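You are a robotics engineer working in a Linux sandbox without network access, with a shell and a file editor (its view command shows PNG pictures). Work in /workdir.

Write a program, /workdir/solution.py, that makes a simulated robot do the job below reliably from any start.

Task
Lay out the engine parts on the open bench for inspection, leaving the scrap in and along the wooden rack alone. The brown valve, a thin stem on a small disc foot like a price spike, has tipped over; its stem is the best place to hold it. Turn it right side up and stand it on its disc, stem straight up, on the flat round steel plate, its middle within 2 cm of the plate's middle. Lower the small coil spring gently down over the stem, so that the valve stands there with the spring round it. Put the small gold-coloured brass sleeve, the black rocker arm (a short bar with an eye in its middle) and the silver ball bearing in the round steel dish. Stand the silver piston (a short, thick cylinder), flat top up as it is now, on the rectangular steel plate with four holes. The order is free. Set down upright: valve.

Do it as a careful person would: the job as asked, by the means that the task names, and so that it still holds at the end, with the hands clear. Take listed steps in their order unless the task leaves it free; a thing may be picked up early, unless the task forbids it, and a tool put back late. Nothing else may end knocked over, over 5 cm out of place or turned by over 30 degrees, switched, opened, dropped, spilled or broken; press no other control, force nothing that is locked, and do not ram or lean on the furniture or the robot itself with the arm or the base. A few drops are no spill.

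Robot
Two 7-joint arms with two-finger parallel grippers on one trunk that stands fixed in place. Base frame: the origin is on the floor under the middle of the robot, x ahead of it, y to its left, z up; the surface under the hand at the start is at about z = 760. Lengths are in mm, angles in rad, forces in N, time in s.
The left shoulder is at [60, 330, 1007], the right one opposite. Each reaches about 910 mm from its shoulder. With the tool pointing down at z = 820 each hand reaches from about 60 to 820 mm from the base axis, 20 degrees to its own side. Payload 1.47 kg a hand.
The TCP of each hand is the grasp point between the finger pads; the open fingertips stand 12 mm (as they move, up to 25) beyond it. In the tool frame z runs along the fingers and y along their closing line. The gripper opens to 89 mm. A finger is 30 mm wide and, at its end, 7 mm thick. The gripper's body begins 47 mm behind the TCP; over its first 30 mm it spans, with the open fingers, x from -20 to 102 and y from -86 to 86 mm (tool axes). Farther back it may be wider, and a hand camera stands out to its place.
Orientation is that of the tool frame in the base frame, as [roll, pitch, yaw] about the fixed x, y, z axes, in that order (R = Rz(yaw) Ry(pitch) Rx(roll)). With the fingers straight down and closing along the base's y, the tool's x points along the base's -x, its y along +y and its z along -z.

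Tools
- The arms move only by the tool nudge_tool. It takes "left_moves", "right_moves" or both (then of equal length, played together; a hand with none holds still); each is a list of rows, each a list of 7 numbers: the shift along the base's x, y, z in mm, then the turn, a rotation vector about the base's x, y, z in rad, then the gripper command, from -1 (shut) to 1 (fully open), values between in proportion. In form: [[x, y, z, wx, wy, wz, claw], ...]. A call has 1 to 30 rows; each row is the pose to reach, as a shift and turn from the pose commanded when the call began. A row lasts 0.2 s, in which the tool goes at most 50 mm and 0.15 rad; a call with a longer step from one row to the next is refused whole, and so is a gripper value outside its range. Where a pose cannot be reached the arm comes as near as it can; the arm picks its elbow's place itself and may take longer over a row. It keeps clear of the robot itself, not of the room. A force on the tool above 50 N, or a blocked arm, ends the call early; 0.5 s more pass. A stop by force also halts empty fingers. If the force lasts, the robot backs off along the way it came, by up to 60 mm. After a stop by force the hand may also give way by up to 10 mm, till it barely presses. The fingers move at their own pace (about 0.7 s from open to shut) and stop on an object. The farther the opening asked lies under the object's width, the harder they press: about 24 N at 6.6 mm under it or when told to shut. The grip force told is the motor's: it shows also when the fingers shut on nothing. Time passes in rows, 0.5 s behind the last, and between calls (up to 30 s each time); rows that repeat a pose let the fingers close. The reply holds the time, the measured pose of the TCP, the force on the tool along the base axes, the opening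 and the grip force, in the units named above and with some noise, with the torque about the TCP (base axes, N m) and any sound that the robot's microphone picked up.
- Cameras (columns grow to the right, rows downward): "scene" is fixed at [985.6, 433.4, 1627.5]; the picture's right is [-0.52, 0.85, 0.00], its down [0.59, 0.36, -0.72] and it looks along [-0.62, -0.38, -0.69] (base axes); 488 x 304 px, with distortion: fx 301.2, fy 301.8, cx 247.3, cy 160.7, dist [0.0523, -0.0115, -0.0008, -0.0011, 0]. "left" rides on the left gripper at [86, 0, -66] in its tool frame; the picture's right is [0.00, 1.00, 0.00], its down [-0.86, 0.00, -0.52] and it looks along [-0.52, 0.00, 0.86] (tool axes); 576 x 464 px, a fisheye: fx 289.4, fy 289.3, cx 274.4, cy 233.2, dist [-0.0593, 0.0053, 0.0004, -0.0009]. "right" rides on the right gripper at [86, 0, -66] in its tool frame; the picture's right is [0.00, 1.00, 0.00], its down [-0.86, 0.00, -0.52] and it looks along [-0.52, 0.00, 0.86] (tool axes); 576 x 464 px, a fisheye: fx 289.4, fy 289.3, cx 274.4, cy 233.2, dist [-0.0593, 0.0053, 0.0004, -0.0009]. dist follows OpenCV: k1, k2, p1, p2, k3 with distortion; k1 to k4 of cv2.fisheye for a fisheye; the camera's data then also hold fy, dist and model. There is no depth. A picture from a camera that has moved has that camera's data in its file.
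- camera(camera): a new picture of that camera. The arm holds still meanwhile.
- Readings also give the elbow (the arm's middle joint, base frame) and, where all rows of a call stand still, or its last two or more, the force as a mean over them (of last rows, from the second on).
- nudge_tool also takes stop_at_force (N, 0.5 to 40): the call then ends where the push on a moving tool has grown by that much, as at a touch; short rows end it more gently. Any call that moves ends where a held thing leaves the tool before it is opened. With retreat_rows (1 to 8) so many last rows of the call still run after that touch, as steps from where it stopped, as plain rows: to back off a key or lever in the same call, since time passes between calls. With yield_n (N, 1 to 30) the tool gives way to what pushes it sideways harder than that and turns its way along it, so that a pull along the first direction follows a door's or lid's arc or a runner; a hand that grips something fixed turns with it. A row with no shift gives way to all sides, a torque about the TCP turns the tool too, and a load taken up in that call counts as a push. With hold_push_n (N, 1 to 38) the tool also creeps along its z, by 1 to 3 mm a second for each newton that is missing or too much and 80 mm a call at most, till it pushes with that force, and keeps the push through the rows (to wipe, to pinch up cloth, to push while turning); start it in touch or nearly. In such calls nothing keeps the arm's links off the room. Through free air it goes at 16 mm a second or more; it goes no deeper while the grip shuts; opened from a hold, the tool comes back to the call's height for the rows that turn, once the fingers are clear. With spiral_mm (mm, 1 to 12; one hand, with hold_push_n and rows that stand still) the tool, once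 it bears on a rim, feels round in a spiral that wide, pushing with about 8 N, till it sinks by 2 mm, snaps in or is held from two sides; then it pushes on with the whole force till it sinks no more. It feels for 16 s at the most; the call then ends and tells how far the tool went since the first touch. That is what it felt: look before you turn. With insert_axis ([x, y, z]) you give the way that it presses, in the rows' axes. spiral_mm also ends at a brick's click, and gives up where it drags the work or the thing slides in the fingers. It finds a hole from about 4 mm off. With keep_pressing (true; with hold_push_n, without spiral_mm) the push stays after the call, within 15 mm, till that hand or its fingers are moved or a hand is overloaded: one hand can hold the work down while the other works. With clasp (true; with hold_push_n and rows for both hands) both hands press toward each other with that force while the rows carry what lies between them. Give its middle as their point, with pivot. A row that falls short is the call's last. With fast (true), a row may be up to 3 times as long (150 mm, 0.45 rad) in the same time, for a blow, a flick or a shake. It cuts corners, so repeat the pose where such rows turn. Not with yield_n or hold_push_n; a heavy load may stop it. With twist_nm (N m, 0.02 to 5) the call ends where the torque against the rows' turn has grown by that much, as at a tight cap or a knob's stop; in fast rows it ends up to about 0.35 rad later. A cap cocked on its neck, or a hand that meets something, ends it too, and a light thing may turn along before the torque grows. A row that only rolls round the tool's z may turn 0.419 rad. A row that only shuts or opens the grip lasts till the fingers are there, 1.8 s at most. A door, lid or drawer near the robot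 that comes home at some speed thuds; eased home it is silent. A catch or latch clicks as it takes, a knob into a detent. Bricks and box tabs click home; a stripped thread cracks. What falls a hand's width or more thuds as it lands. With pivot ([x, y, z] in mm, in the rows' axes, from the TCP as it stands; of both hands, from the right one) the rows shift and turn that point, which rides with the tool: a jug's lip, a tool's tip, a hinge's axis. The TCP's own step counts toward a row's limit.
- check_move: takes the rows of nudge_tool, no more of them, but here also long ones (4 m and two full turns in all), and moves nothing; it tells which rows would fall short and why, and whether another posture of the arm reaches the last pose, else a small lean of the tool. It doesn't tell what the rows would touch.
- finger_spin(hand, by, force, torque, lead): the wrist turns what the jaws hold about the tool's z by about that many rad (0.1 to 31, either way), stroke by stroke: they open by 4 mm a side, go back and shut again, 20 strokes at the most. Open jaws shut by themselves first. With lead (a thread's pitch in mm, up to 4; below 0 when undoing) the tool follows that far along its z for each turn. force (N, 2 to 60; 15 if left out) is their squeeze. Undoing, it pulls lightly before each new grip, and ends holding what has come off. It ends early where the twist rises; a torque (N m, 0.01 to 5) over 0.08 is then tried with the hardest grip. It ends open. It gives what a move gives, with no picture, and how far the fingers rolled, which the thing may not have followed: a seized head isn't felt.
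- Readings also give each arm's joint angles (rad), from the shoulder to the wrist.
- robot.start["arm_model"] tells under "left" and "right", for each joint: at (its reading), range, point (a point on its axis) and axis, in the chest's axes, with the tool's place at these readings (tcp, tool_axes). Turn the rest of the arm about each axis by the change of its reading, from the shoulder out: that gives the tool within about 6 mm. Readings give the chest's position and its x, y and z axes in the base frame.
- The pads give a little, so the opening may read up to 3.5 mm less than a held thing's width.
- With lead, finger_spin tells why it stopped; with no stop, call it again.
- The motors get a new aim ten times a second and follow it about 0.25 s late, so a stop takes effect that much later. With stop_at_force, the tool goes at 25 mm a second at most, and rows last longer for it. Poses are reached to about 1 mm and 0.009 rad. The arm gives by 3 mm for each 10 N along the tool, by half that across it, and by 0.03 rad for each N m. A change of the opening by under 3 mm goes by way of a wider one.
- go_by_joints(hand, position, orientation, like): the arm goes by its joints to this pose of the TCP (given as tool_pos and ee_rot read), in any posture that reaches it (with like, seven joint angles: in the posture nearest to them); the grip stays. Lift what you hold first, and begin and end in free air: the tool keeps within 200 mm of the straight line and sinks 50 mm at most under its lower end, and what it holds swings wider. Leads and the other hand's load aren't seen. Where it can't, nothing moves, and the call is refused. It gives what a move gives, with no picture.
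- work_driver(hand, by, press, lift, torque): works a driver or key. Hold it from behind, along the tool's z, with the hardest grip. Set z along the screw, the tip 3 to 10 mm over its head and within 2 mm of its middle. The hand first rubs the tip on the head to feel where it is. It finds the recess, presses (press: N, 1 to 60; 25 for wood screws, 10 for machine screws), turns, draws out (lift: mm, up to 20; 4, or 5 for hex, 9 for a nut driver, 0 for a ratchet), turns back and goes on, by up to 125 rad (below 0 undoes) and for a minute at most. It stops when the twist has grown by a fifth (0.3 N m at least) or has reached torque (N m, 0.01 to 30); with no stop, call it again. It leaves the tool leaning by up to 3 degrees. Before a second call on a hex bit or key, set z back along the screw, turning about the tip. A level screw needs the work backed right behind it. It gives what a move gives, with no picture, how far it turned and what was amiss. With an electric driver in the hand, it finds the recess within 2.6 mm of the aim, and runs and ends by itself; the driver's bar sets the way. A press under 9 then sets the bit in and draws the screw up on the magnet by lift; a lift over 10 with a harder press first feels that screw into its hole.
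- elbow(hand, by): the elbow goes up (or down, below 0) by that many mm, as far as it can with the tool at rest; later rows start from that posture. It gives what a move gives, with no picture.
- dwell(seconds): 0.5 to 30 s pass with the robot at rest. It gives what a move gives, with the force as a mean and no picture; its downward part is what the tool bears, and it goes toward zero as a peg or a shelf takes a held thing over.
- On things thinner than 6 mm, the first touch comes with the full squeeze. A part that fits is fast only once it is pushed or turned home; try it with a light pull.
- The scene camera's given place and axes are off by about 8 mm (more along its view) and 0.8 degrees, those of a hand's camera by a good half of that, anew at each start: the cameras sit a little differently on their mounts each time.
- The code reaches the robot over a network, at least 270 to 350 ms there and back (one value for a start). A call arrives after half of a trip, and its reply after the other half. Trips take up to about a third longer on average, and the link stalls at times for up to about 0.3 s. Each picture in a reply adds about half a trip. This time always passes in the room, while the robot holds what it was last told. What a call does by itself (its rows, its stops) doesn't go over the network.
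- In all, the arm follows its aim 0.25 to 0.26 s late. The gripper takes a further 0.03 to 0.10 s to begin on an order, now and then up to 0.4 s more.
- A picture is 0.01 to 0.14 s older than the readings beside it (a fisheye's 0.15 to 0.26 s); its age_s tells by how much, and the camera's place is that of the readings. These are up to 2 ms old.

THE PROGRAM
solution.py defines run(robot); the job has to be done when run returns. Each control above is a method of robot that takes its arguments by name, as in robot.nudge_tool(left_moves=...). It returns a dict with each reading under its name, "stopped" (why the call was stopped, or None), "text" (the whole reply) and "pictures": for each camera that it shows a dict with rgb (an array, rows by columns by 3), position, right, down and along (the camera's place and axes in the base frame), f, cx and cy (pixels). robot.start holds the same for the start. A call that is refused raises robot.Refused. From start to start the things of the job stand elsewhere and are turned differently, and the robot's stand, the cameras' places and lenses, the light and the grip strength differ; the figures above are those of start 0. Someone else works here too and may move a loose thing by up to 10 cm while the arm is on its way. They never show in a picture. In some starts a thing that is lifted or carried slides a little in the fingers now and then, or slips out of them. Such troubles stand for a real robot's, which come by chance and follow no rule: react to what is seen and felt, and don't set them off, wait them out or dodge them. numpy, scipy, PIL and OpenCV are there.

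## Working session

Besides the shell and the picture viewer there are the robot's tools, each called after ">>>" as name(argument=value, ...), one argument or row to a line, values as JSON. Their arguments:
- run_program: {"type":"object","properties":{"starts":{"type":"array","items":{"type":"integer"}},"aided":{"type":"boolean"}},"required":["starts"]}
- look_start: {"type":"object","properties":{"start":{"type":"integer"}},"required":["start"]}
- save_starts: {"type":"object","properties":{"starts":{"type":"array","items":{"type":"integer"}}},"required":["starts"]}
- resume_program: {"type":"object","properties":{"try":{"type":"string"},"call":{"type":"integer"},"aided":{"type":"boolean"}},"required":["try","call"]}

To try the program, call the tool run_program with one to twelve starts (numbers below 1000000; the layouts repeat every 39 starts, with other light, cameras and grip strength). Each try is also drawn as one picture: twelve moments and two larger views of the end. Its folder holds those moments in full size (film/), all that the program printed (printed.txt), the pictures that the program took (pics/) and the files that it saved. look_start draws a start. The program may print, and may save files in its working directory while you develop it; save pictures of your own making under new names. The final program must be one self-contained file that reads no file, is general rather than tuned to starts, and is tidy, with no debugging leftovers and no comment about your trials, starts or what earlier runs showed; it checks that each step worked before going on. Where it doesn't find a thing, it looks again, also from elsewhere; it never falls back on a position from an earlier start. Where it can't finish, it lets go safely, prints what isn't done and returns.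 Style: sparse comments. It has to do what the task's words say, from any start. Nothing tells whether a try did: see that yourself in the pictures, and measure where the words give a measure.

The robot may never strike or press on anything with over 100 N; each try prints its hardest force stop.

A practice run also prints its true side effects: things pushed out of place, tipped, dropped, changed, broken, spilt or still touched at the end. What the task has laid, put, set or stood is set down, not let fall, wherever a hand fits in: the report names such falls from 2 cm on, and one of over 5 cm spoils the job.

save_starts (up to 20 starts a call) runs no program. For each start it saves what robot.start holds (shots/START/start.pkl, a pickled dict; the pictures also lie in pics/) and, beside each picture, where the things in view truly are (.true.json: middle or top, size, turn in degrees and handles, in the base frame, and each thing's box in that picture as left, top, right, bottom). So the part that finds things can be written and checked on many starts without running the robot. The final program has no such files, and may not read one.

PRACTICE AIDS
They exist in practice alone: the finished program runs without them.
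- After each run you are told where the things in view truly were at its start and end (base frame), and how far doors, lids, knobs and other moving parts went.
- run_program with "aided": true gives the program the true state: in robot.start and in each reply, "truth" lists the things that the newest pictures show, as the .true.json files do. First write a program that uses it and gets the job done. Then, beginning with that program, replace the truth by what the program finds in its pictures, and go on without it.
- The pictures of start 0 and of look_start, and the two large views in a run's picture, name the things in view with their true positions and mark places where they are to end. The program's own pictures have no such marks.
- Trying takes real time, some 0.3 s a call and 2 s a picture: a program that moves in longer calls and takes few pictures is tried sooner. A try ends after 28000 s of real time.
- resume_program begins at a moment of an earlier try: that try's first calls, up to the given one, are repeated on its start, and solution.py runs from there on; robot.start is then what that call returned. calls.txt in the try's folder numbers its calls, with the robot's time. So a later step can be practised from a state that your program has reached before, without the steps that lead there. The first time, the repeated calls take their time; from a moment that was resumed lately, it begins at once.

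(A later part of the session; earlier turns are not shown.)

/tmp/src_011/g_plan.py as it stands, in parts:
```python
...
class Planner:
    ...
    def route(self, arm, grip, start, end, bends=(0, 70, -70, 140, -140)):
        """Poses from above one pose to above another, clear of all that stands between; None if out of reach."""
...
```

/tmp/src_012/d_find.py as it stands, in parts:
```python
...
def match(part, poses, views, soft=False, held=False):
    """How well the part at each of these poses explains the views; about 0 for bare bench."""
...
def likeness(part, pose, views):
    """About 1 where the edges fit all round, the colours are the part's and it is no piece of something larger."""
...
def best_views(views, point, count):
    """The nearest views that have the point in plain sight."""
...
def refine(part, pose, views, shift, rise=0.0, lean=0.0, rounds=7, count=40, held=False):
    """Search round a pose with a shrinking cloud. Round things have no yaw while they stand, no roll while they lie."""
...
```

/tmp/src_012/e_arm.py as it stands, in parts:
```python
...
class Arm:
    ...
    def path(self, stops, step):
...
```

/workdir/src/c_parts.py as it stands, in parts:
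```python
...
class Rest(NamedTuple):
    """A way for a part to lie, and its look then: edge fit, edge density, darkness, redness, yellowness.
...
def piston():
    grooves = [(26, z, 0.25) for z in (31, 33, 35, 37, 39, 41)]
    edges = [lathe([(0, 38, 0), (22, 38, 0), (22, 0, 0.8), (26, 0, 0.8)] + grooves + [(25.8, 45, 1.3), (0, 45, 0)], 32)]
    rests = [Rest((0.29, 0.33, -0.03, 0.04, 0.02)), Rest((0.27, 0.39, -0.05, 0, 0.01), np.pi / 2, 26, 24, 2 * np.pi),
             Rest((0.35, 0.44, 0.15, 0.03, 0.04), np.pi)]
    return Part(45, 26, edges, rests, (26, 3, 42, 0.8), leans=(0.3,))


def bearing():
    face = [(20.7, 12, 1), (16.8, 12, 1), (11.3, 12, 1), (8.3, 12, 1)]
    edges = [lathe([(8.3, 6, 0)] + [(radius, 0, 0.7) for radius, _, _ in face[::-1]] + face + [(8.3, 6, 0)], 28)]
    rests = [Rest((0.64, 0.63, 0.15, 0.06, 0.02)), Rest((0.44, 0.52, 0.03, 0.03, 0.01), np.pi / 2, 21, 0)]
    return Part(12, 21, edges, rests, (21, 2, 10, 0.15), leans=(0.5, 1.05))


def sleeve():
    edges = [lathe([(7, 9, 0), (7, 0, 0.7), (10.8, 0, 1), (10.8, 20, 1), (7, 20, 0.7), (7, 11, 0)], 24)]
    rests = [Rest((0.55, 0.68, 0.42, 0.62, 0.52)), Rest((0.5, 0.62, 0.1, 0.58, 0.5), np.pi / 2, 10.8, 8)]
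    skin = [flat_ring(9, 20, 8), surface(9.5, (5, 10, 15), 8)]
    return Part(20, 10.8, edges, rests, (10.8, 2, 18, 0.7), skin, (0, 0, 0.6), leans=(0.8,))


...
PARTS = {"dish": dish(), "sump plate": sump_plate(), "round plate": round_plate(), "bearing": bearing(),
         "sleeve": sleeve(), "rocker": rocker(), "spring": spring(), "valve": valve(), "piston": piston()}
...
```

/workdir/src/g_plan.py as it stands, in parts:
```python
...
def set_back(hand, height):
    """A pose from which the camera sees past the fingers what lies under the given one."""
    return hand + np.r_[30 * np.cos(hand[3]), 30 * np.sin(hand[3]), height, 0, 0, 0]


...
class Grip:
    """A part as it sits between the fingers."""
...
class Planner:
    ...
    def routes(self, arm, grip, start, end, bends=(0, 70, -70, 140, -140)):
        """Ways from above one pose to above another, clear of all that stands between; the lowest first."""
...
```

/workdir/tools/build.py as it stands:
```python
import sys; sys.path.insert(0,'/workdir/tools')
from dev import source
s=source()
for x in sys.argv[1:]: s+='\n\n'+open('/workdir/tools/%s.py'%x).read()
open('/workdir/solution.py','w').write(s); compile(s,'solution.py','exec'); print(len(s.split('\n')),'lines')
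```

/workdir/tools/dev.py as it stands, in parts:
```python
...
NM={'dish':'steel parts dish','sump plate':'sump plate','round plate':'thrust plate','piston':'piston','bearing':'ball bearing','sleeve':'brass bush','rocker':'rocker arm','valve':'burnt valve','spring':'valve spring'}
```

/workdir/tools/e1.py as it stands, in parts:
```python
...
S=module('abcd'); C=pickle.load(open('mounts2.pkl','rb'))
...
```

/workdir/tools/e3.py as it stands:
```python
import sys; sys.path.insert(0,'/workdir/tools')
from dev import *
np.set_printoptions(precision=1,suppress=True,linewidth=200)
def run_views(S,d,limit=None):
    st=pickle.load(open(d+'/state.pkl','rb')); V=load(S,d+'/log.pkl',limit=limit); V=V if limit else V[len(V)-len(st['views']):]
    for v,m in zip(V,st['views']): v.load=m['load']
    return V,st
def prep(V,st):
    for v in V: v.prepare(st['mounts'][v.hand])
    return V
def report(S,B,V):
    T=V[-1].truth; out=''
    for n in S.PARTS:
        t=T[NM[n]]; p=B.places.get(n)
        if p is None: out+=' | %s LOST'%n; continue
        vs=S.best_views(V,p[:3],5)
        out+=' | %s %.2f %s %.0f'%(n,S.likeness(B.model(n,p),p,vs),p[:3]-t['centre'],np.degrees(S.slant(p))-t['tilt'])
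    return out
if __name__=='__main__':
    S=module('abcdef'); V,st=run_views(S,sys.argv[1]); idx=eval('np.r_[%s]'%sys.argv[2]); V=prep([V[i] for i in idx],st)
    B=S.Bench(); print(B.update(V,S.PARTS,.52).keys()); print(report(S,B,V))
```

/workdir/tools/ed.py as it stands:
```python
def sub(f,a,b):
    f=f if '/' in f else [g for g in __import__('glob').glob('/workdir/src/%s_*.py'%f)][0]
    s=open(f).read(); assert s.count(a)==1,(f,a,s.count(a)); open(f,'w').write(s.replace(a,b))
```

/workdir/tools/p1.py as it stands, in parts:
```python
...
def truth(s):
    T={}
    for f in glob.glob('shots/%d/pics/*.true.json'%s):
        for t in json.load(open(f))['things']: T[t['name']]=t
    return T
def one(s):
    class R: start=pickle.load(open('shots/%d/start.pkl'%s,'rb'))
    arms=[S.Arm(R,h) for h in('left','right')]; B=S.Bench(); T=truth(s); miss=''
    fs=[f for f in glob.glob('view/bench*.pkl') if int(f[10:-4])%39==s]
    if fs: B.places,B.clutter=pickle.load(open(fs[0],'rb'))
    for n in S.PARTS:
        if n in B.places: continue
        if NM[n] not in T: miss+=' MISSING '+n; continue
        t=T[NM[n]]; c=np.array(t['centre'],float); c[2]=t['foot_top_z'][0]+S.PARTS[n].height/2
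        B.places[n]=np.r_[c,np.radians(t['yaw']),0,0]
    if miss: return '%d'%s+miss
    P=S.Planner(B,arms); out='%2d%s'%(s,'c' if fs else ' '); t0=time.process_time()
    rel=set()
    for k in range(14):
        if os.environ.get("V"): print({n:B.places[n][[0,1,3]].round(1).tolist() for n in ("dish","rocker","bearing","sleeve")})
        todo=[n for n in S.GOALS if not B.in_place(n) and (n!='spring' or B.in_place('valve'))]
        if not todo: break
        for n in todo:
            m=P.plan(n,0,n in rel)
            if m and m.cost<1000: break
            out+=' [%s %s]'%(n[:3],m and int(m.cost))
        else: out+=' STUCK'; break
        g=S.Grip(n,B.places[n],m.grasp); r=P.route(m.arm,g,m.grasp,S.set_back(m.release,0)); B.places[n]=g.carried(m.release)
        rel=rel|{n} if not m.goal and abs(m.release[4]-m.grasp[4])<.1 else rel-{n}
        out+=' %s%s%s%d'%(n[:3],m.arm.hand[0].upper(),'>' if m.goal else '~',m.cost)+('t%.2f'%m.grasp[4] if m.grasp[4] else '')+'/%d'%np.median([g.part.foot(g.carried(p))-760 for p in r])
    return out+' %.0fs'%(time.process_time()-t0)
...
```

View /workdir/view/s.png

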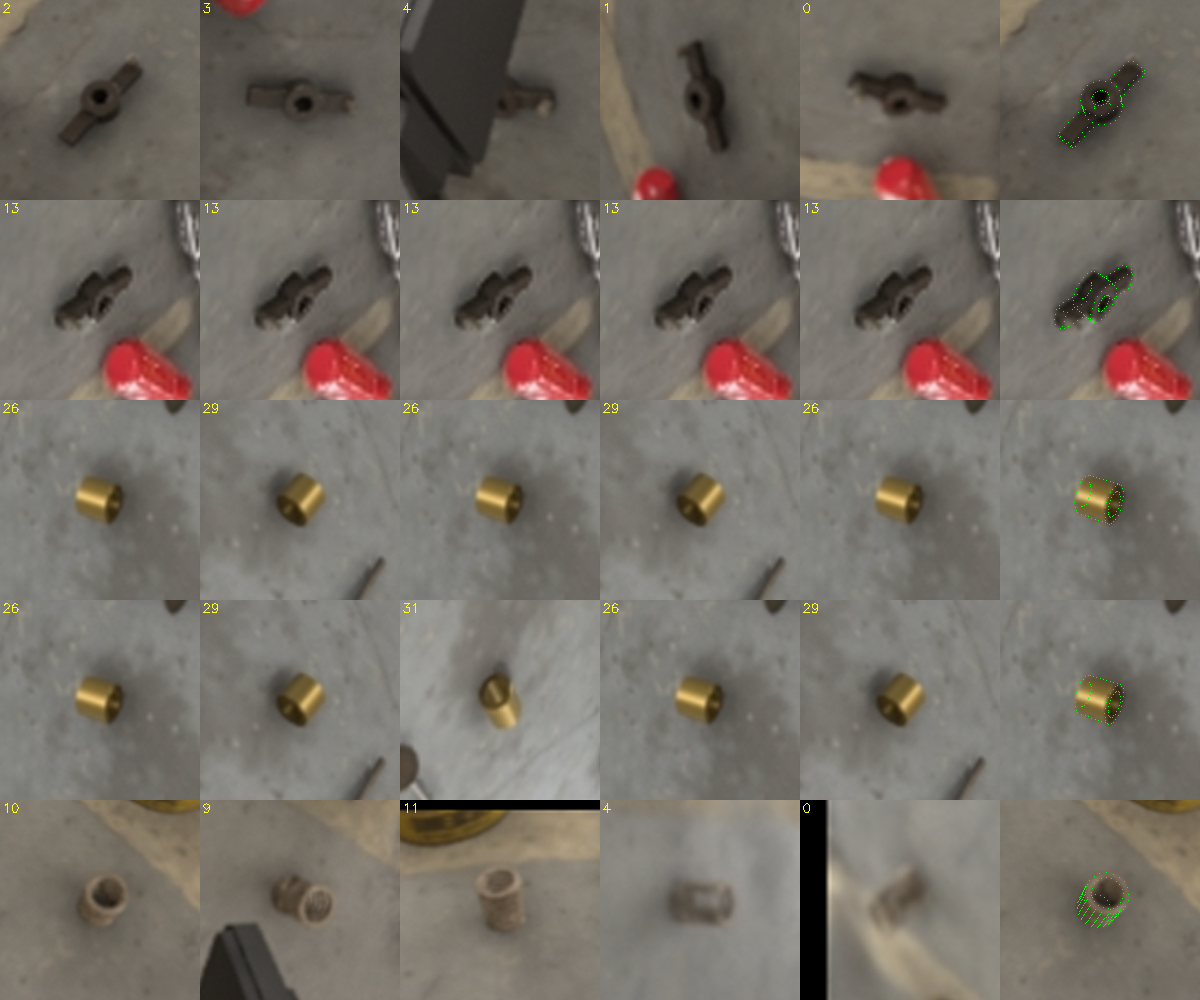

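```bash
cd /workdir && export OMP_NUM_THREADS=1 OPENBLAS_NUM_THREADS=1; cat > tools/f1.py <<'E'
# likeness and features at the true poses over all first surveys
import sys; sys.path.insert(0,'/workdir/tools')
from e3 import *
from dbg import S
def one(d):
    try: V,st=run_views(S,d,12)
    except Exception as e: return None
    if len(V)<12 or any(v.tag!='survey' for v in V): return None
    V=prep(V,st); out={}
    for n,p in S.PARTS.items():
        t=V[-1].truth.get(NM[n])
        if not t or t['tilt']>3: continue
        c=np.array(t['centre'],float); c[2]=t['foot_top_z'][0]+p.height/2; vs=S.best_views(V,c,5)
        ps=np.array([np.r_[c,y,0,0] for y in np.arange(0,3.14,.13)]); q=S.refine(p,ps[S.match(p,ps,vs,True).argmax()],vs,1.5,rounds=4,count=20); L=S.likeness(p,q,vs); F=S.LAST[0]
        out[n]=np.r_[L,(F[0]+F[1])/2,F[4:]]
    return d,out
if __name__=='__main__':
    from multiprocessing import Pool
    with Pool(2) as P: R=[r for r in P.map(one,sorted(glob.glob('runs/0[0-9][0-9]_start*'))) if r]
    print(len(R))
    for n in S.PARTS:
        A=np.array([o[n] for d,o in R if n in o]); D=[d[5:] for d,o in R if n in o]; k=np.argsort(A[:,0])[:4]
        print('%-12s'%n,'med',np.median(A,0),'sd',A.std(0),[(D[i],round(A[i,0],2)) for i in k])
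E
time python3 tools/f1.py; python3 - <<'E'
import sys; sys.path.insert(0,'tools')
from ed import sub
sub('a','''        small = cv2.resize(tones * self.valid[..., None], None,''','''        usual, span = np.median(tones[self.valid][::50], 0), np.float32([0.9, 0.1, 0.3])
        small = cv2.resize(tones.clip(usual - span, usual + span) * self.valid[..., None], None,''')
sub('c','Rest((0.5, 0.62, 0.1, 0.58, 0.5), np.pi / 2, 10.8, 8)','Rest((0.44, 0.62, 0.22, 0.6, 0.5), np.pi / 2, 10.8, 8)')
E
python3 tools/f1.py
```

```text
32
dish         med [1.02 0.54 0.31 0.03 0.08 0.03] sd [0.05 0.03 0.01 0.08 0.05 0.02] [('012_start13', np.float64(0.91)), ('012_start1', np.float64(0.93)), ('012_start8', np.float64(0.95)), ('009_start16', np.float64(0.96))]
sump plate   med [ 0.98  0.55  0.23 -0.12  0.03  0.01] sd [0.09 0.05 0.02 0.06 0.03 0.01] [('012_start10', np.float64(0.77)), ('011_start35', np.float64(0.79)), ('012_start9', np.float64(0.83)), ('009_start0', np.float64(0.86))]
round plate  med [ 0.97  0.48  0.23 -0.1   0.09 -0.  ] sd [0.08 0.04 0.01 0.12 0.03 0.01] [('011_start35', np.float64(0.76)), ('010_start16', np.float64(0.86)), ('011_start94', np.float64(0.86)), ('012_start10', np.float64(0.86))]
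bearing      med [0.85 0.57 0.65 0.22 0.07 0.02] sd [0.17 0.08 0.03 0.07 0.04 0.02] [('010_start33', np.float64(0.29)), ('011_start72', np.float64(0.3)), ('011_start35', np.float64(0.42)), ('012_start10', np.float64(0.66))]
sleeve       med [0.95 0.56 0.7  0.46 0.66 0.53] sd [0.06 0.04 0.02 0.07 0.03 0.02] [('010_start20', np.float64(0.83)), ('011_start35', np.float64(0.87)), ('009_start16', np.float64(0.88)), ('012_start9', np.float64(0.88))]
rocker       med [0.92 0.39 0.54 0.61 0.32 0.05] sd [0.12 0.04 0.02 0.05 0.05 0.01] [('011_start36', np.float64(0.46)), ('011_start72', np.float64(0.79)), ('012_start24', np.float64(0.79)), ('012_start9', np.float64(0.81))]
spring       med [0.91 0.3  0.51 0.32 0.38 0.12] sd [0.11 0.03 0.02 0.06 0.04 0.02] [('012_start4', np.float64(0.57)), ('011_start12', np.float64(0.72)), ('012_start10', np.float64(0.72)), ('012_start9', np.float64(0.76))]
valve        med [0.93 0.46 0.57 0.35 0.37 0.1 ] sd [0.09 0.04 0.02 0.04 0.02 0.01] [('011_start72', np.float64(0.66)), ('010_start33', np.float64(0.7)), ('010_start18', np.float64(0.82)), ('009_start0', np.float64(0.83))]
piston       med [ 1.01  0.3   0.34 -0.05  0.07  0.02] sd [0.08 0.03 0.02 0.06 0.03 0.01] [('011_start35', np.float64(0.78)), ('010_start15', np.float64(0.8)), ('011_start19', np.float64(0.84)), ('010_start18', np.float64(0.86))]
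32
dish         med [1.02 0.54 0.31 0.03 0.09 0.03] sd [0.05 0.03 0.01 0.07 0.04 0.02] [('012_start13', np.float64(0.91)), ('012_start1', np.float64(0.93)), ('012_start8', np.float64(0.95)), ('011_start19', np.float64(0.97))]
sump plate   med [ 0.97  0.55  0.23 -0.12  0.06  0.01] sd [0.09 0.05 0.02 0.06 0.02 0.01] [('012_start10', np.float64(0.77)), ('011_start35', np.float64(0.79)), ('012_start9', np.float64(0.82)), ('012_start13', np.float64(0.86))]
round plate  med [ 0.98  0.48  0.23 -0.08  0.09 -0.  ] sd [0.08 0.04 0.01 0.11 0.03 0.01] [('011_start35', np.float64(0.75)), ('010_start16', np.float64(0.85)), ('011_start94', np.float64(0.86)), ('012_start10', np.float64(0.86))]
bearing      med [0.85 0.57 0.65 0.22 0.07 0.02] sd [0.17 0.08 0.03 0.07 0.04 0.01] [('010_start33', np.float64(0.29)), ('011_start72', np.float64(0.3)), ('011_start35', np.float64(0.53)), ('012_start10', np.float64(0.66))]
sleeve       med [0.95 0.56 0.7  0.46 0.67 0.53] sd [0.06 0.04 0.02 0.06 0.03 0.02] [('011_start35', np.float64(0.85)), ('009_start16', np.float64(0.86)), ('010_start20', np.float64(0.86)), ('012_start9', np.float64(0.87))]
rocker       med [0.92 0.39 0.54 0.62 0.32 0.05] sd [0.09 0.04 0.02 0.05 0.03 0.01] [('011_start72', np.float64(0.79)), ('012_start9', np.float64(0.8)), ('012_start25', np.float64(0.81)), ('011_start36', np.float64(0.82))]
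spring       med [0.91 0.3  0.51 0.32 0.38 0.12] sd [0.1  0.03 0.02 0.06 0.03 0.02] [('012_start4', np.float64(0.66)), ('012_start10', np.float64(0.72)), ('011_start12', np.float64(0.72)), ('012_start9', np.float64(0.76))]
valve        med [0.93 0.46 0.57 0.35 0.38 0.1 ] sd [0.09 0.04 0.02 0.04 0.02 0.01] [('011_start72', np.float64(0.66)), ('010_start33', np.float64(0.7)), ('010_start18', np.float64(0.82)), ('009_start0', np.float64(0.83))]
piston       med [ 1.01  0.3   0.34 -0.05  0.08  0.02] sd [0.09 0.03 0.02 0.06 0.02 0.01] [('011_start35', np.float64(0.77)), ('011_start19', np.float64(0.79)), ('010_start18', np.float64(0.82)), ('010_start15', np.float64(0.84))]
real	1m24.983s
user	2m12.225s
sys	0m9.158s
```

```bash
cd /workdir && export OMP_NUM_THREADS=1 OPENBLAS_NUM_THREADS=1; python3 - <<'E'
import sys; sys.path.insert(0,'tools')
from ed import sub
sub('c','Rest((0.64, 0.63, 0.15, 0.06, 0.02))','Rest((0.62, 0.64, 0.19, 0.06, 0.02))')
sub('c','Rest((0.29, 0.33, -0.03, 0.04, 0.02))','Rest((0.29, 0.33, -0.03, 0.06, 0.02))')
sub('c','Rest((0.55, 0.68, 0.42, 0.62, 0.52))','Rest((0.55, 0.69, 0.43, 0.65, 0.52))')
sub('/workdir/tools/p1.py',"g=S.Grip(n,B.places[n],m.grasp); r=P.route(m.arm,g,m.grasp,S.set_back(m.release,0))","g=S.Grip(n,B.places[n],m.grasp,m.hold.width); r=P.routes(m.arm,g,m.grasp,S.set_back(m.release,0))[0]")
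sub('/workdir/tools/p1.py',"+'/%d'%np","+('*%d,%d,%d'%m.hold[2:] if m.hold.play<14 or m.hold.width==60 else '')+'/%d'%np")
E
time python3 tools/p1.py
```

```text
 0c pisL>0/34 rocL>7/44 beaR~44/24 beaL>1/44 sleL>16/44 valL>6/38 sprL>2/46 5s
 1c pisL>0/34 rocL>3/44 beaR>0/44 sleR>27/34 valL>1/38 sprL>1/26 7s
 2c pisR~39t-0.30/46 pisR~36t-0.30/47 pisL>0/34 rocL>9/39 beaR>3/24 sleL>33/29 valL~40t-0.38/28 valL>0/38 sprR~34t-0.30/28 sprL>2/36 34s
 3  pisL>8t0.20/48 rocL>0/44 beaR~39/24 beaL>2/44 sleL>16/24 valL>0/38 sprL>0/26 8s
 4c pisL~141/38 pisL~45t-0.30/47 pisL>2/34 rocL>2/44 beaR~42/24 beaL>2/24 sleL>16/24 valR~40t-0.38/28 valL>0/38 sprR~34t-0.30/28 sprL>0/28 24s
 5  pisL>0/34 rocL>1/44 beaR~42/24 beaL>26t-0.20/52 sleL>31t-0.20/33 valL>0/38 sprR>0/26 9s
 6c pisL>2/34 rocL>2/44 beaR~44/24 beaL>13/44 sleR~43/24 sleL>14/24 valL>0/38 sprL>2/46 8s
 7c pisL>0/34 rocL>1/44 beaR~42/24 beaL>0/44 sleR~38/24 sleL>16/24 valL>0/38 sprR>2/26 15s
 8c pisR~42t-0.30/47 pisL>0/34 rocL>2/34 beaR~43/24 beaL>2/44 sleL>18/39 valR~43t-0.38/29 valL>0/38 sprL~33t-0.30/29 sprL>1/26 32s
 9  pisL>0/34 rocL>0/24 beaL>0/39 sleL>14/44 valL>0/38 sprL>0/26 2s
10  pisL>0/34 rocL>0/44 beaR>3/24 sleR>16/24 valL>0/38 sprL>0/26 2s
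11c pisL>0/34 rocL>0/31 beaR~43/24 beaL>7/44 sleR~43/24 sleL>14/44 valL>0/38 sprR>10/26 14s
12  pisL>0/34 rocL>1/34 beaR>0/24 sleL>18/24 valL>0/38 sprL>0/26 3s
13c pisL>0/34 rocL>2/44 beaR~41/24 beaL>2/44 sleL>15/24 valL>0/38 sprL>7/26 5s
14c pisL>0/34 rocL>3/24 beaL>30t-0.20/32 sleL>38/24 valL>0/38 sprR>0/26 11s
15c pisL>2/34 rocL>2/24 beaR>0/39 sleR>20/44 valL>2/38 sprL>8/26 6s
16c pisL>0/34 rocL>12/24 beaR~43/24 beaL>5/44 sleL>20/31 valR>21t-0.38/28 sprR>0/26 10s
17c pisL>0/34 rocL>4/44 beaR~39/29 beaL>1/44 sleL>18/24 valL>0/38 sprL>0/26 11s
18c pisL>0/34 rocL>59t0.35/59 beaL>15/44 sleL>15/44 valL>0/38 sprL>0/26 5s
19c pisL~49t-0.30/50 pisL>8t0.20/48 rocL>0/44 beaL>0/44 sleR>5/39 valR~70t-0.38/28 valL>2/38 sprL~31t-0.30/28 sprL>1/91 27s
20c pisL>0/34 rocL>67t-0.35/61 beaL>38t0.20/42 sleL>27/39 valL>0/38 sprR>0/26 18s
21c pisL>0/39 rocL>0/44 beaR~39/24 beaL>1/44 sleL>11/44 valL>0/38 sprL>0/26 8s
22c pisL>1/34 rocL>0/24 beaR>3/24 sleR>31/24 valL>0/38 sprL>0/26 6s
23c pisL>19t0.35/54 rocL>2/44 beaL>2/44 sleR~44/44 sleL>18/24 valL>0/38 sprL>0/26 7s
24c pisL>0/34 rocL>3/44 beaR>0/24 sleR>15/24 valL>3/38 sprR>0/26 3s
25  pisL>0/34 rocL>3/34 beaL>27t0.20/32 sleR~38/24 sleL>17/44 valL>0/38 sprL>0/26 10s
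26  pisL>0/37 rocL>0/44 beaR>2/24 sleL>12/24 valL>0/38 sprR>0/26 2s
27c pisL>8t0.20/48 rocL>2/44 beaR>16/31 sleL>21/39 valL>0/38 sprL>0/26 8s
28  pisL>0/34 rocL>0/44 beaR~38/24 beaL>1/44 sleL>17/24 valL>0/38 sprR>0/26 6s
29c pisL>0/34 rocL>3/44 beaR~46/24 beaL>2/44 sleL>14/24 valL>0/38 sprR>0/26 11s
30  pisL>0/34 rocL>25t-0.20/32 beaR~43/24 beaL>0/44 sleR~39/24 sleL>15/44 valL>0/38 sprL>0/26 10s
31  pisL>0/34 rocL>2/44 beaR~40/24 beaL>1/44 sleL>12/24 valL>0/38 sprR>0/26 5s
32  pisL>0/34 rocL>0/44 beaR~46/24 beaL>0/44 sleL>20/29 valL>0/38 sprR>0/26 4s
33c pisL>15t0.35/54 rocL>6/24 [bea 1061] sleL>14/24 [bea 1061] valL>1/38 beaL>1/44 sprL>1/36 23s
34  pisL>0/34 rocL>24t-0.20/32 beaL>0/44 sleR>16/24 valL>0/38 sprR>0/26 3s
35c pisR>14t0.35/54 rocR>20/44 beaR>10/24 sleR>16/26 valL>0/38 sprR>0/26 6s
36  pisL>0/34 rocL>2/39 beaR~42/24 beaL>2/44 sleR~43/24 sleL>15/34 valL>0/38 sprR>0/26 5s
37  pisL>0/34 rocL>2/31 beaR~41/24 beaL>2/44 sleL>15/44 valL>0/38 sprR>0/26 6s
38  pisL>0/34 rocL>1/24 beaR>2/24 sleL>13/44 valL>0/38 sprL>0/26 2s
real	3m16.123s
user	6m20.817s
sys	0m3.720s
```

```bash
cd /workdir && python3 tools/build.py proxy spy
```

```text
1497 lines
```

>>> run_program(
  starts=[26,28,30,31,32,34,37,38,66,68,111,133],
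  aided=true,
)

```text
start 26: the program ran to its end; ended at 371 s after 156 calls; force stops 0; side effects: none; picture: runs/013_start26/film.png
truly, at the start (base frame, mm): burnt valve middle [457.0, -120.0, 795.0], turned -90.0 degrees; thrust plate middle [519.0, -99.0, 763.0], turned 81.0 degrees; valve spring middle [426.0, -310.0, 778.0], turned -84.0 degrees; brass bush middle [496.0, 25.0, 770.0], turned 26.0 degrees; steel parts dish middle [521.0, 173.0, 773.0], turned 131.0 degrees; rocker arm middle [386.0, 214.0, 771.0], turned 143.0 degrees; piston middle [426.0, 40.0, 782.0], turned -16.0 degrees; sump plate middle [680.0, 88.0, 764.0], turned 81.0 degrees; ball bearing middle [645.0, -322.0, 766.0], turned -147.0 degrees
truly, at the end (base frame, mm): burnt valve middle [519.0, -100.0, 801.0], turned -75.0 degrees; thrust plate middle [519.0, -99.0, 763.0], turned 81.0 degrees; valve spring middle [520.0, -98.0, 787.0], turned -83.0 degrees; brass bush middle [495.0, 183.0, 774.0], turned 37.0 degrees; steel parts dish middle [520.0, 173.0, 773.0], turned 131.0 degrees; rocker arm middle [534.0, 194.0, 775.0], turned 144.0 degrees; piston middle [680.0, 88.0, 790.0], turned -16.0 degrees; sump plate middle [680.0, 88.0, 764.0], turned 81.0 degrees; ball bearing middle [521.0, 153.0, 770.0], turned -171.0 degrees
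truly, parts that move: alternator pulley turns from 0 (shut) to 360 (open) degrees: -0 at the start, -0 to -0 on the way, -0 at the end; carton flap turns from 0 (shut) to 150 (open) degrees: -0 at the start, -0 to -0 on the way, -0 at the end
All parts are laid out.

start 28: the program ran to its end; ended at 386 s after 175 calls; force stops 0; side effects: none; picture: runs/013_start28/film.png
truly, at the start (base frame, mm): burnt valve middle [407.0, -70.0, 795.0], turned -90.0 degrees; thrust plate middle [308.0, -75.0, 763.0], turned -115.0 degrees; valve spring middle [385.0, -366.0, 778.0], turned 142.0 degrees; brass bush middle [419.0, 3.0, 770.0], turned -111.0 degrees; steel parts dish middle [514.0, 234.0, 773.0], turned -98.0 degrees; rocker arm middle [387.0, 303.0, 771.0], turned -34.0 degrees; piston middle [494.0, 46.0, 782.0], turned -121.0 degrees; sump plate middle [672.0, 140.0, 764.0], turned 8.0 degrees; ball bearing middle [470.0, -257.0, 766.0], turned 14.0 degrees
truly, at the end (base frame, mm): burnt valve middle [308.0, -75.0, 801.0], turned -88.0 degrees; thrust plate middle [308.0, -75.0, 763.0], turned -115.0 degrees; valve spring middle [309.0, -73.0, 787.0], turned 141.0 degrees; brass bush middle [539.0, 224.0, 774.0], turned -176.0 degrees; steel parts dish middle [514.0, 233.0, 773.0], turned -97.0 degrees; rocker arm middle [498.0, 212.0, 775.0], turned -36.0 degrees; piston middle [672.0, 140.0, 790.0], turned -120.0 degrees; sump plate middle [672.0, 140.0, 764.0], turned 8.0 degrees; ball bearing middle [513.0, 253.0, 770.0], turned -24.0 degrees; alternator pulley middle [247.0, 866.0, 878.0], turned to -0.0 degrees (shut 0.0, open 360.0)
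truly, parts that move: alternator pulley turns from 0 (shut) to 360 (open) degrees: -0 at the start, -0 to -0 on the way, -0 at the end; carton flap turns from 0 (shut) to 150 (open) degrees: -0 at the start, -0 to -0 on the way, -0 at the end; degreaser spray bottle trigger turns from 0 (shut) to 20 (open) degrees: -0 at the start, -0 to -0 on the way, -0 at the end
All parts are laid out.

start 30: the program ran to its end; ended at 450 s after 193 calls; force stops 0; side effects: none; picture: runs/013_start30/film.png
truly, at the start (base frame, mm): burnt valve middle [407.0, -70.0, 795.0], turned -90.0 degrees; thrust plate middle [294.0, 149.0, 763.0], turned -166.0 degrees; valve spring middle [477.0, 75.0, 778.0], turned -73.0 degrees; brass bush middle [415.0, -289.0, 770.0], turned 177.0 degrees; steel parts dish middle [546.0, 249.0, 773.0], turned -162.0 degrees; rocker arm middle [285.0, 270.0, 771.0], turned 17.0 degrees; piston middle [451.0, -133.0, 782.0], turned 93.0 degrees; sump plate middle [696.0, 215.0, 764.0], turned -88.0 degrees; ball bearing middle [487.0, -402.0, 766.0], turned -6.0 degrees
truly, at the end (base frame, mm): burnt valve middle [295.0, 149.0, 801.0], turned 28.0 degrees; thrust plate middle [294.0, 149.0, 763.0], turned -166.0 degrees; valve spring middle [295.0, 149.0, 787.0], turned 10.0 degrees; brass bush middle [567.0, 262.0, 774.0], turned -134.0 degrees; steel parts dish middle [546.0, 249.0, 773.0], turned -162.0 degrees; rocker arm middle [554.0, 224.0, 775.0], turned 17.0 degrees; piston middle [697.0, 215.0, 790.0], turned 93.0 degrees; sump plate middle [696.0, 215.0, 764.0], turned -88.0 degrees; ball bearing middle [528.0, 260.0, 770.0], turned 9.0 degrees; alternator pulley middle [247.0, 866.0, 878.0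], turned to -0.0 degrees (shut 0.0, open 360.0)
truly, parts that move: alternator pulley turns from 0 (shut) to 360 (open) degrees: -0 at the start, -0 to -0 on the way, -0 at the end; carton flap turns from 0 (shut) to 150 (open) degrees: -0 at the start, -0 to -0 on the way, -0 at the end; degreaser spray bottle trigger turns from 0 (shut) to 20 (open) degrees: -0 at the start, -0 to -0 on the way, -0 at the end
All parts are laid out.

start 31: the program ran to its end; ended at 414 s after 175 calls; force stops 0; side effects: none; picture: runs/013_start31/film.png
truly, at the start (base frame, mm): burnt valve middle [407.0, -70.0, 795.0], turned -90.0 degrees; thrust plate middle [337.0, 36.0, 763.0], turned -75.0 degrees; valve spring middle [334.0, -275.0, 778.0], turned 154.0 degrees; brass bush middle [314.0, -37.0, 770.0], turned -84.0 degrees; steel parts dish middle [498.0, 261.0, 773.0], turned -10.0 degrees; rocker arm middle [324.0, 206.0, 771.0], turned -121.0 degrees; piston middle [501.0, 40.0, 782.0], turned 18.0 degrees; sump plate middle [666.0, 216.0, 764.0], turned 120.0 degrees; ball bearing middle [580.0, -300.0, 766.0], turned -94.0 degrees
truly, at the end (base frame, mm): burnt valve middle [338.0, 35.0, 801.0], turned -77.0 degrees; thrust plate middle [337.0, 36.0, 763.0], turned -75.0 degrees; valve spring middle [338.0, 36.0, 787.0], turned 154.0 degrees; brass bush middle [489.0, 239.0, 774.0], turned -25.0 degrees; steel parts dish middle [495.0, 262.0, 773.0], turned -11.0 degrees; rocker arm middle [472.0, 277.0, 775.0], turned -121.0 degrees; piston middle [666.0, 217.0, 790.0], turned 18.0 degrees; sump plate middle [666.0, 216.0, 764.0], turned 120.0 degrees; ball bearing middle [515.0, 266.0, 770.0], turned -40.0 degrees
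truly, parts that move: alternator pulley turns from 0 (shut) to 360 (open) degrees: -0 at the start, -0 to -0 on the way, -0 at the end; carton flap turns from 0 (shut) to 150 (open) degrees: -0 at the start, -0 to -0 on the way, -0 at the end; degreaser spray bottle trigger turns from 0 (shut) to 20 (open) degrees: -0 at the start, -0 to -0 on the way, -0 at the end; top drawer slides from 0 (shut) to 340 (open) mm: 0 at the start, 0 to 0 on the way, 0 at the end
All parts are laid out.

start 32: the program ran to its end; ended at 448 s after 202 calls; force stops 0; side effects: none; picture: runs/013_start32/film.png
truly, at the start (base frame, mm): burnt valve middle [407.0, -70.0, 795.0], turned -90.0 degrees; thrust plate middle [423.0, 24.0, 763.0], turned -74.0 degrees; valve spring middle [512.0, -280.0, 778.0], turned 143.0 degrees; brass bush middle [368.0, -86.0, 770.0], turned 9.0 degrees; steel parts dish middle [345.0, 349.0, 773.0], turned 139.0 degrees; rocker arm middle [501.0, 364.0, 771.0], turned 6.0 degrees; piston middle [518.0, 17.0, 782.0], turned -99.0 degrees; sump plate middle [664.0, 159.0, 764.0], turned 108.0 degrees; ball bearing middle [609.0, -369.0, 766.0], turned -107.0 degrees
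truly, at the end (base frame, mm): burnt valve middle [424.0, 25.0, 801.0], turned -72.0 degrees; thrust plate middle [423.0, 24.0, 763.0], turned -74.0 degrees; valve spring middle [424.0, 26.0, 787.0], turned 142.0 degrees; brass bush middle [371.0, 354.0, 774.0], turned 14.0 degrees; steel parts dish middle [346.0, 346.0, 773.0], turned 139.0 degrees; rocker arm middle [348.0, 321.0, 775.0], turned 1.0 degrees; piston middle [663.0, 159.0, 790.0], turned -99.0 degrees; sump plate middle [664.0, 159.0, 764.0], turned 108.0 degrees; ball bearing middle [331.0, 361.0, 770.0], turned -92.0 degrees; alternator pulley middle [247.0, 866.0, 878.0], turned to -0.0 degrees (shut 0.0, open 360.0)
truly, parts that move: alternator pulley turns from 0 (shut) to 360 (open) degrees: -0 at the start, -0 to -0 on the way, -0 at the end; carton flap turns from 0 (shut) to 150 (open) degrees: -0 at the start, -0 to -0 on the way, -0 at the end; degreaser spray bottle trigger turns from 0 (shut) to 20 (open) degrees: -0 at the start, -0 to -0 on the way, -0 at the end
Looking again: the rocker is not where it was
All parts are laid out.

start 34: the program ran to its end; ended at 415 s after 180 calls; force stops 0; side effects: none; picture: runs/013_start34/film.png
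truly, at the start (base frame, mm): burnt valve middle [407.0, -70.0, 795.0], turned -90.0 degrees; thrust plate middle [321.0, 96.0, 763.0], turned -105.0 degrees; valve spring middle [396.0, -302.0, 778.0], turned -141.0 degrees; brass bush middle [433.0, -231.0, 770.0], turned 153.0 degrees; steel parts dish middle [481.0, 126.0, 773.0], turned 170.0 degrees; rocker arm middle [274.0, 294.0, 771.0], turned -9.0 degrees; piston middle [562.0, 14.0, 782.0], turned 86.0 degrees; sump plate middle [639.0, 187.0, 764.0], turned 86.0 degrees; ball bearing middle [478.0, -138.0, 766.0], turned 57.0 degrees
truly, at the end (base frame, mm): burnt valve middle [322.0, 95.0, 801.0], turned -76.0 degrees; thrust plate middle [321.0, 96.0, 763.0], turned -105.0 degrees; valve spring middle [323.0, 95.0, 787.0], turned -156.0 degrees; brass bush middle [457.0, 45.0, 774.0], turned 93.0 degrees; steel parts dish middle [430.0, 44.0, 773.0], turned 169.0 degrees; rocker arm middle [423.0, 20.0, 775.0], turned -15.0 degrees; piston middle [639.0, 186.0, 790.0], turned 86.0 degrees; sump plate middle [639.0, 187.0, 764.0], turned 86.0 degrees; ball bearing middle [422.0, 63.0, 770.0], turned 62.0 degrees; alternator pulley middle [247.0, 866.0, 878.0], turned to -0.0 degrees (shut 0.0, open 360.0)
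truly, parts that move: alternator pulley turns from 0 (shut) to 360 (open) degrees: -0 at the start, -0 to -0 on the way, -0 at the end; carton flap turns from 0 (shut) to 150 (open) degrees: -0 at the start, -0 to -0 on the way, -0 at the end; degreaser spray bottle trigger turns from 0 (shut) to 20 (open) degrees: -0 at the start, -0 to -0 on the way, -0 at the end
Looking again: the rocker slipped out of the fingers
All parts are laid out.

start 37: the program ran to its end; ended at 543 s after 225 calls; force stops 0; side effects: none; picture: runs/013_start37/film.png
truly, at the start (base frame, mm): burnt valve middle [407.0, -70.0, 795.0], turned -90.0 degrees; thrust plate middle [421.0, 28.0, 763.0], turned 143.0 degrees; valve spring middle [408.0, -372.0, 778.0], turned -121.0 degrees; brass bush middle [380.0, 126.0, 770.0], turned 8.0 degrees; steel parts dish middle [441.0, 248.0, 773.0], turned -64.0 degrees; rocker arm middle [319.0, 425.0, 771.0], turned -82.0 degrees; piston middle [542.0, 39.0, 782.0], turned -4.0 degrees; sump plate middle [657.0, 191.0, 764.0], turned 19.0 degrees; ball bearing middle [510.0, -347.0, 766.0], turned -142.0 degrees
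truly, at the end (base frame, mm): burnt valve middle [421.0, 28.0, 801.0], turned -76.0 degrees; thrust plate middle [421.0, 28.0, 763.0], turned 143.0 degrees; valve spring middle [422.0, 28.0, 787.0], turned -131.0 degrees; brass bush middle [431.0, 273.0, 774.0], turned -41.0 degrees; steel parts dish middle [442.0, 249.0, 773.0], turned -63.0 degrees; rocker arm middle [468.0, 253.0, 775.0], turned -84.0 degrees; piston middle [656.0, 190.0, 790.0], turned -4.0 degrees; sump plate middle [657.0, 191.0, 764.0], turned 18.0 degrees; ball bearing middle [428.0, 236.0, 770.0], turned 165.0 degrees; alternator pulley middle [247.0, 866.0, 878.0], turned to -0.0 degrees (shut 0.0, open 360.0)
truly, parts that move: alternator pulley turns from 0 (shut) to 360 (open) degrees: -0 at the start, -0 to -0 on the way, -0 at the end; carton flap turns from 0 (shut) to 150 (open) degrees: -0 at the start, -0 to -0 on the way, -0 at the end; degreaser spray bottle trigger turns from 0 (shut) to 20 (open) degrees: -0 at the start, -0 to -0 on the way, -0 at the end
Looking again: the bearing slipped out of the fingers
Looking again: the bearing slipped out of the fingers
Looking again: the bearing is not where it was
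All parts are laid out.

start 38: the program ran to its end; ended at 339 s after 152 calls; force stops 0; side effects: none; picture: runs/013_start38/film.png
truly, at the start (base frame, mm): burnt valve middle [457.0, -70.0, 795.0], turned -90.0 degrees; thrust plate middle [411.0, 127.0, 763.0], turned 18.0 degrees; valve spring middle [355.0, 0.0, 778.0], turned 100.0 degrees; brass bush middle [565.0, 6.0, 770.0], turned 4.0 degrees; steel parts dish middle [568.0, 152.0, 773.0], turned 15.0 degrees; rocker arm middle [445.0, 406.0, 771.0], turned -41.0 degrees; piston middle [462.0, -4.0, 782.0], turned -1.0 degrees; sump plate middle [718.0, 182.0, 764.0], turned 103.0 degrees; ball bearing middle [484.0, -389.0, 766.0], turned 163.0 degrees
truly, at the end (base frame, mm): burnt valve middle [412.0, 127.0, 801.0], turned -90.0 degrees; thrust plate middle [411.0, 127.0, 763.0], turned 18.0 degrees; valve spring middle [413.0, 125.0, 787.0], turned 100.0 degrees; brass bush middle [541.0, 160.0, 774.0], turned -1.0 degrees; steel parts dish middle [567.0, 151.0, 773.0], turned 16.0 degrees; rocker arm middle [583.0, 170.0, 775.0], turned -42.0 degrees; piston middle [717.0, 181.0, 790.0], turned -1.0 degrees; sump plate middle [718.0, 182.0, 764.0], turned 103.0 degrees; ball bearing middle [568.0, 131.0, 770.0], turned -121.0 degrees; alternator pulley middle [297.0, 866.0, 878.0], turned to -0.0 degrees (shut 0.0, open 360.0)
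truly, parts that move: alternator pulley turns from 0 (shut) to 360 (open) degrees: -0 at the start, -0 to -0 on the way, -0 at the end; carton flap turns from 0 (shut) to 150 (open) degrees: -0 at the start, -0 to -0 on the way, -0 at the end; degreaser spray bottle trigger turns from 0 (shut) to 20 (open) degrees: -0 at the start, -0 to -0 on the way, -0 at the end
All parts are laid out.

start 66: the program ran to its end; ended at 629 s after 240 calls; force stops 0; side effects: none; picture: runs/013_start66/film.png
truly, at the start (base frame, mm): burnt valve middle [457.0, -70.0, 795.0], turned -90.0 degrees; thrust plate middle [390.0, -71.0, 763.0], turned 107.0 degrees; valve spring middle [544.0, 31.0, 778.0], turned -74.0 degrees; brass bush middle [513.0, -29.0, 770.0], turned 18.0 degrees; steel parts dish middle [498.0, 217.0, 773.0], turned -99.0 degrees; rocker arm middle [387.0, 345.0, 771.0], turned -73.0 degrees; piston middle [585.0, -172.0, 782.0], turned 52.0 degrees; sump plate middle [707.0, 212.0, 764.0], turned 101.0 degrees; ball bearing middle [484.0, -403.0, 766.0], turned 38.0 degrees
truly, at the end (base frame, mm): burnt valve middle [391.0, -70.0, 801.0], turned -90.0 degrees; thrust plate middle [390.0, -71.0, 763.0], turned 107.0 degrees; valve spring middle [392.0, -71.0, 787.0], turned -66.0 degrees; brass bush middle [499.0, 191.0, 774.0], turned 20.0 degrees; steel parts dish middle [498.0, 217.0, 773.0], turned -99.0 degrees; rocker arm middle [475.0, 221.0, 775.0], turned -97.0 degrees; piston middle [708.0, 213.0, 790.0], turned 52.0 degrees; sump plate middle [707.0, 212.0, 764.0], turned 101.0 degrees; ball bearing middle [517.0, 221.0, 770.0], turned 97.0 degrees; alternator pulley middle [297.0, 866.0, 878.0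], turned to -0.0 degrees (shut 0.0, open 360.0)
truly, parts that move: alternator pulley turns from 0 (shut) to 360 (open) degrees: -0 at the start, -0 to -0 on the way, -0 at the end; carton flap turns from 0 (shut) to 150 (open) degrees: -0 at the start, -0 to -0 on the way, -0 at the end; degreaser spray bottle trigger turns from 0 (shut) to 20 (open) degrees: -0 at the start, -0 to -0 on the way, -0 at the end
Looking again: the rocker slipped out of the fingers
Looking again: the bearing slipped out of the fingers
All parts are laid out.

start 68: the program ran to its end; ended at 2295 s after 688 calls; force stops 0; side effects: short driver was pushed out of place; picture: runs/013_start68/film.png
truly, at the start (base frame, mm): burnt valve middle [457.0, -70.0, 795.0], turned -90.0 degrees; thrust plate middle [380.0, 157.0, 763.0], turned 96.0 degrees; valve spring middle [413.0, -318.0, 778.0], turned 85.0 degrees; brass bush middle [427.0, 18.0, 770.0], turned 0.0 degrees; steel parts dish middle [565.0, 221.0, 773.0], turned 73.0 degrees; rocker arm middle [488.0, 391.0, 771.0], turned -112.0 degrees; piston middle [494.0, 63.0, 782.0], turned 164.0 degrees; sump plate middle [739.0, 191.0, 764.0], turned 105.0 degrees; ball bearing middle [658.0, -328.0, 766.0], turned -117.0 degrees
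truly, at the end (base frame, mm): burnt valve middle [376.0, 159.0, 801.0], turned -59.0 degrees; thrust plate middle [380.0, 157.0, 763.0], turned 96.0 degrees; valve spring middle [371.0, 161.0, 787.0], turned 83.0 degrees; brass bush middle [560.0, 194.0, 774.0], turned -26.0 degrees; steel parts dish middle [563.0, 220.0, 773.0], turned 74.0 degrees; rocker arm middle [540.0, 230.0, 775.0], turned -111.0 degrees; piston middle [740.0, 192.0, 790.0], turned 164.0 degrees; sump plate middle [739.0, 191.0, 764.0], turned 105.0 degrees; ball bearing middle [583.0, 225.0, 770.0], turned -91.0 degrees; alternator pulley middle [297.0, 866.0, 878.0], turned to -0.0 degrees (shut 0.0, open 360.0)
truly, parts that move: alternator pulley turns from 0 (shut) to 360 (open) degrees: -0 at the start, -0 to -0 on the way, -0 at the end; carton flap turns from 0 (shut) to 150 (open) degrees: -0 at the start, -0 to -0 on the way, -0 at the end
Looking again: the bearing is not where it was
Looking again: the valve is not where it was
Looking again: the valve is not where it was
Not done: valve, spring

start 111: the program ran to its end; ended at 497 s after 179 calls; force stops 0; side effects: none; picture: runs/013_start111/film.png
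truly, at the start (base frame, mm): burnt valve middle [457.0, -20.0, 807.0], turned -90.0 degrees; thrust plate middle [473.0, 70.0, 763.0], turned 100.0 degrees; valve spring middle [573.0, -88.0, 778.0], turned -15.0 degrees; brass bush middle [396.0, -185.0, 770.0], turned -137.0 degrees; steel parts dish middle [555.0, 305.0, 773.0], turned 107.0 degrees; rocker arm middle [462.0, 503.0, 771.0], turned -1.0 degrees; piston middle [824.0, 241.0, 782.0], turned 166.0 degrees; sump plate middle [593.0, 129.0, 764.0], turned -93.0 degrees; ball bearing middle [463.0, -31.0, 766.0], turned 136.0 degrees
truly, at the end (base frame, mm): burnt valve middle [473.0, 70.0, 801.0], turned -103.0 degrees; thrust plate middle [473.0, 70.0, 763.0], turned 100.0 degrees; valve spring middle [474.0, 70.0, 787.0], turned -14.0 degrees; brass bush middle [525.0, 303.0, 774.0], turned 179.0 degrees; steel parts dish middle [553.0, 303.0, 773.0], turned 108.0 degrees; rocker arm middle [558.0, 327.0, 775.0], turned -17.0 degrees; piston middle [592.0, 128.0, 790.0], turned 151.0 degrees; sump plate middle [593.0, 129.0, 764.0], turned -93.0 degrees; ball bearing middle [561.0, 287.0, 770.0], turned 146.0 degrees
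truly, parts that move: carton flap turns from 0 (shut) to 150 (open) degrees: -0 at the start, -0 to -0 on the way, -0 at the end
Looking again: the valve is not where it was
All parts are laid out.

start 133: the program ran to its end; ended at 613 s after 264 calls; force stops 0; side effects: none; picture: runs/013_start133/film.png
truly, at the start (base frame, mm): burnt valve middle [438.0, 25.0, 771.0], turned -22.0 degrees; thrust plate middle [390.0, 9.0, 763.0], turned 139.0 degrees; valve spring middle [540.0, -291.0, 778.0], turned -178.0 degrees; brass bush middle [405.0, -119.0, 770.0], turned 93.0 degrees; steel parts dish middle [571.0, 335.0, 773.0], turned -6.0 degrees; rocker arm middle [350.0, 529.0, 771.0], turned 38.0 degrees; piston middle [464.0, 216.0, 782.0], turned 126.0 degrees; sump plate middle [600.0, 184.0, 764.0], turned -70.0 degrees; ball bearing middle [395.0, -286.0, 766.0], turned 70.0 degrees
truly, at the end (base frame, mm): burnt valve middle [390.0, 10.0, 801.0], turned 12.0 degrees; thrust plate middle [390.0, 9.0, 763.0], turned 139.0 degrees; valve spring middle [390.0, 10.0, 787.0], turned -170.0 degrees; brass bush middle [595.0, 330.0, 774.0], turned 146.0 degrees; steel parts dish middle [570.0, 334.0, 773.0], turned -6.0 degrees; rocker arm middle [557.0, 312.0, 775.0], turned -24.0 degrees; piston middle [601.0, 185.0, 790.0], turned 125.0 degrees; sump plate middle [600.0, 184.0, 764.0], turned -70.0 degrees; ball bearing middle [566.0, 353.0, 770.0], turned 49.0 degrees
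truly, parts that move: carton flap turns from 0 (shut) to 150 (open) degrees: -0 at the start, -0 to -0 on the way, -0 at the end; degreaser spray bottle trigger turns from 0 (shut) to 20 (open) degrees: -0 at the start, -0 to -0 on the way, -0 at the end; alternator pulley turns from 0 (shut) to 360 (open) degrees: -0 at the start, -0 to -0 on the way, -0 at the end
Looking again: the bearing is not where it was
Looking again: the sleeve slipped out of the fingers
Looking again: the sleeve slipped out of the fingers
All parts are laid out.
```

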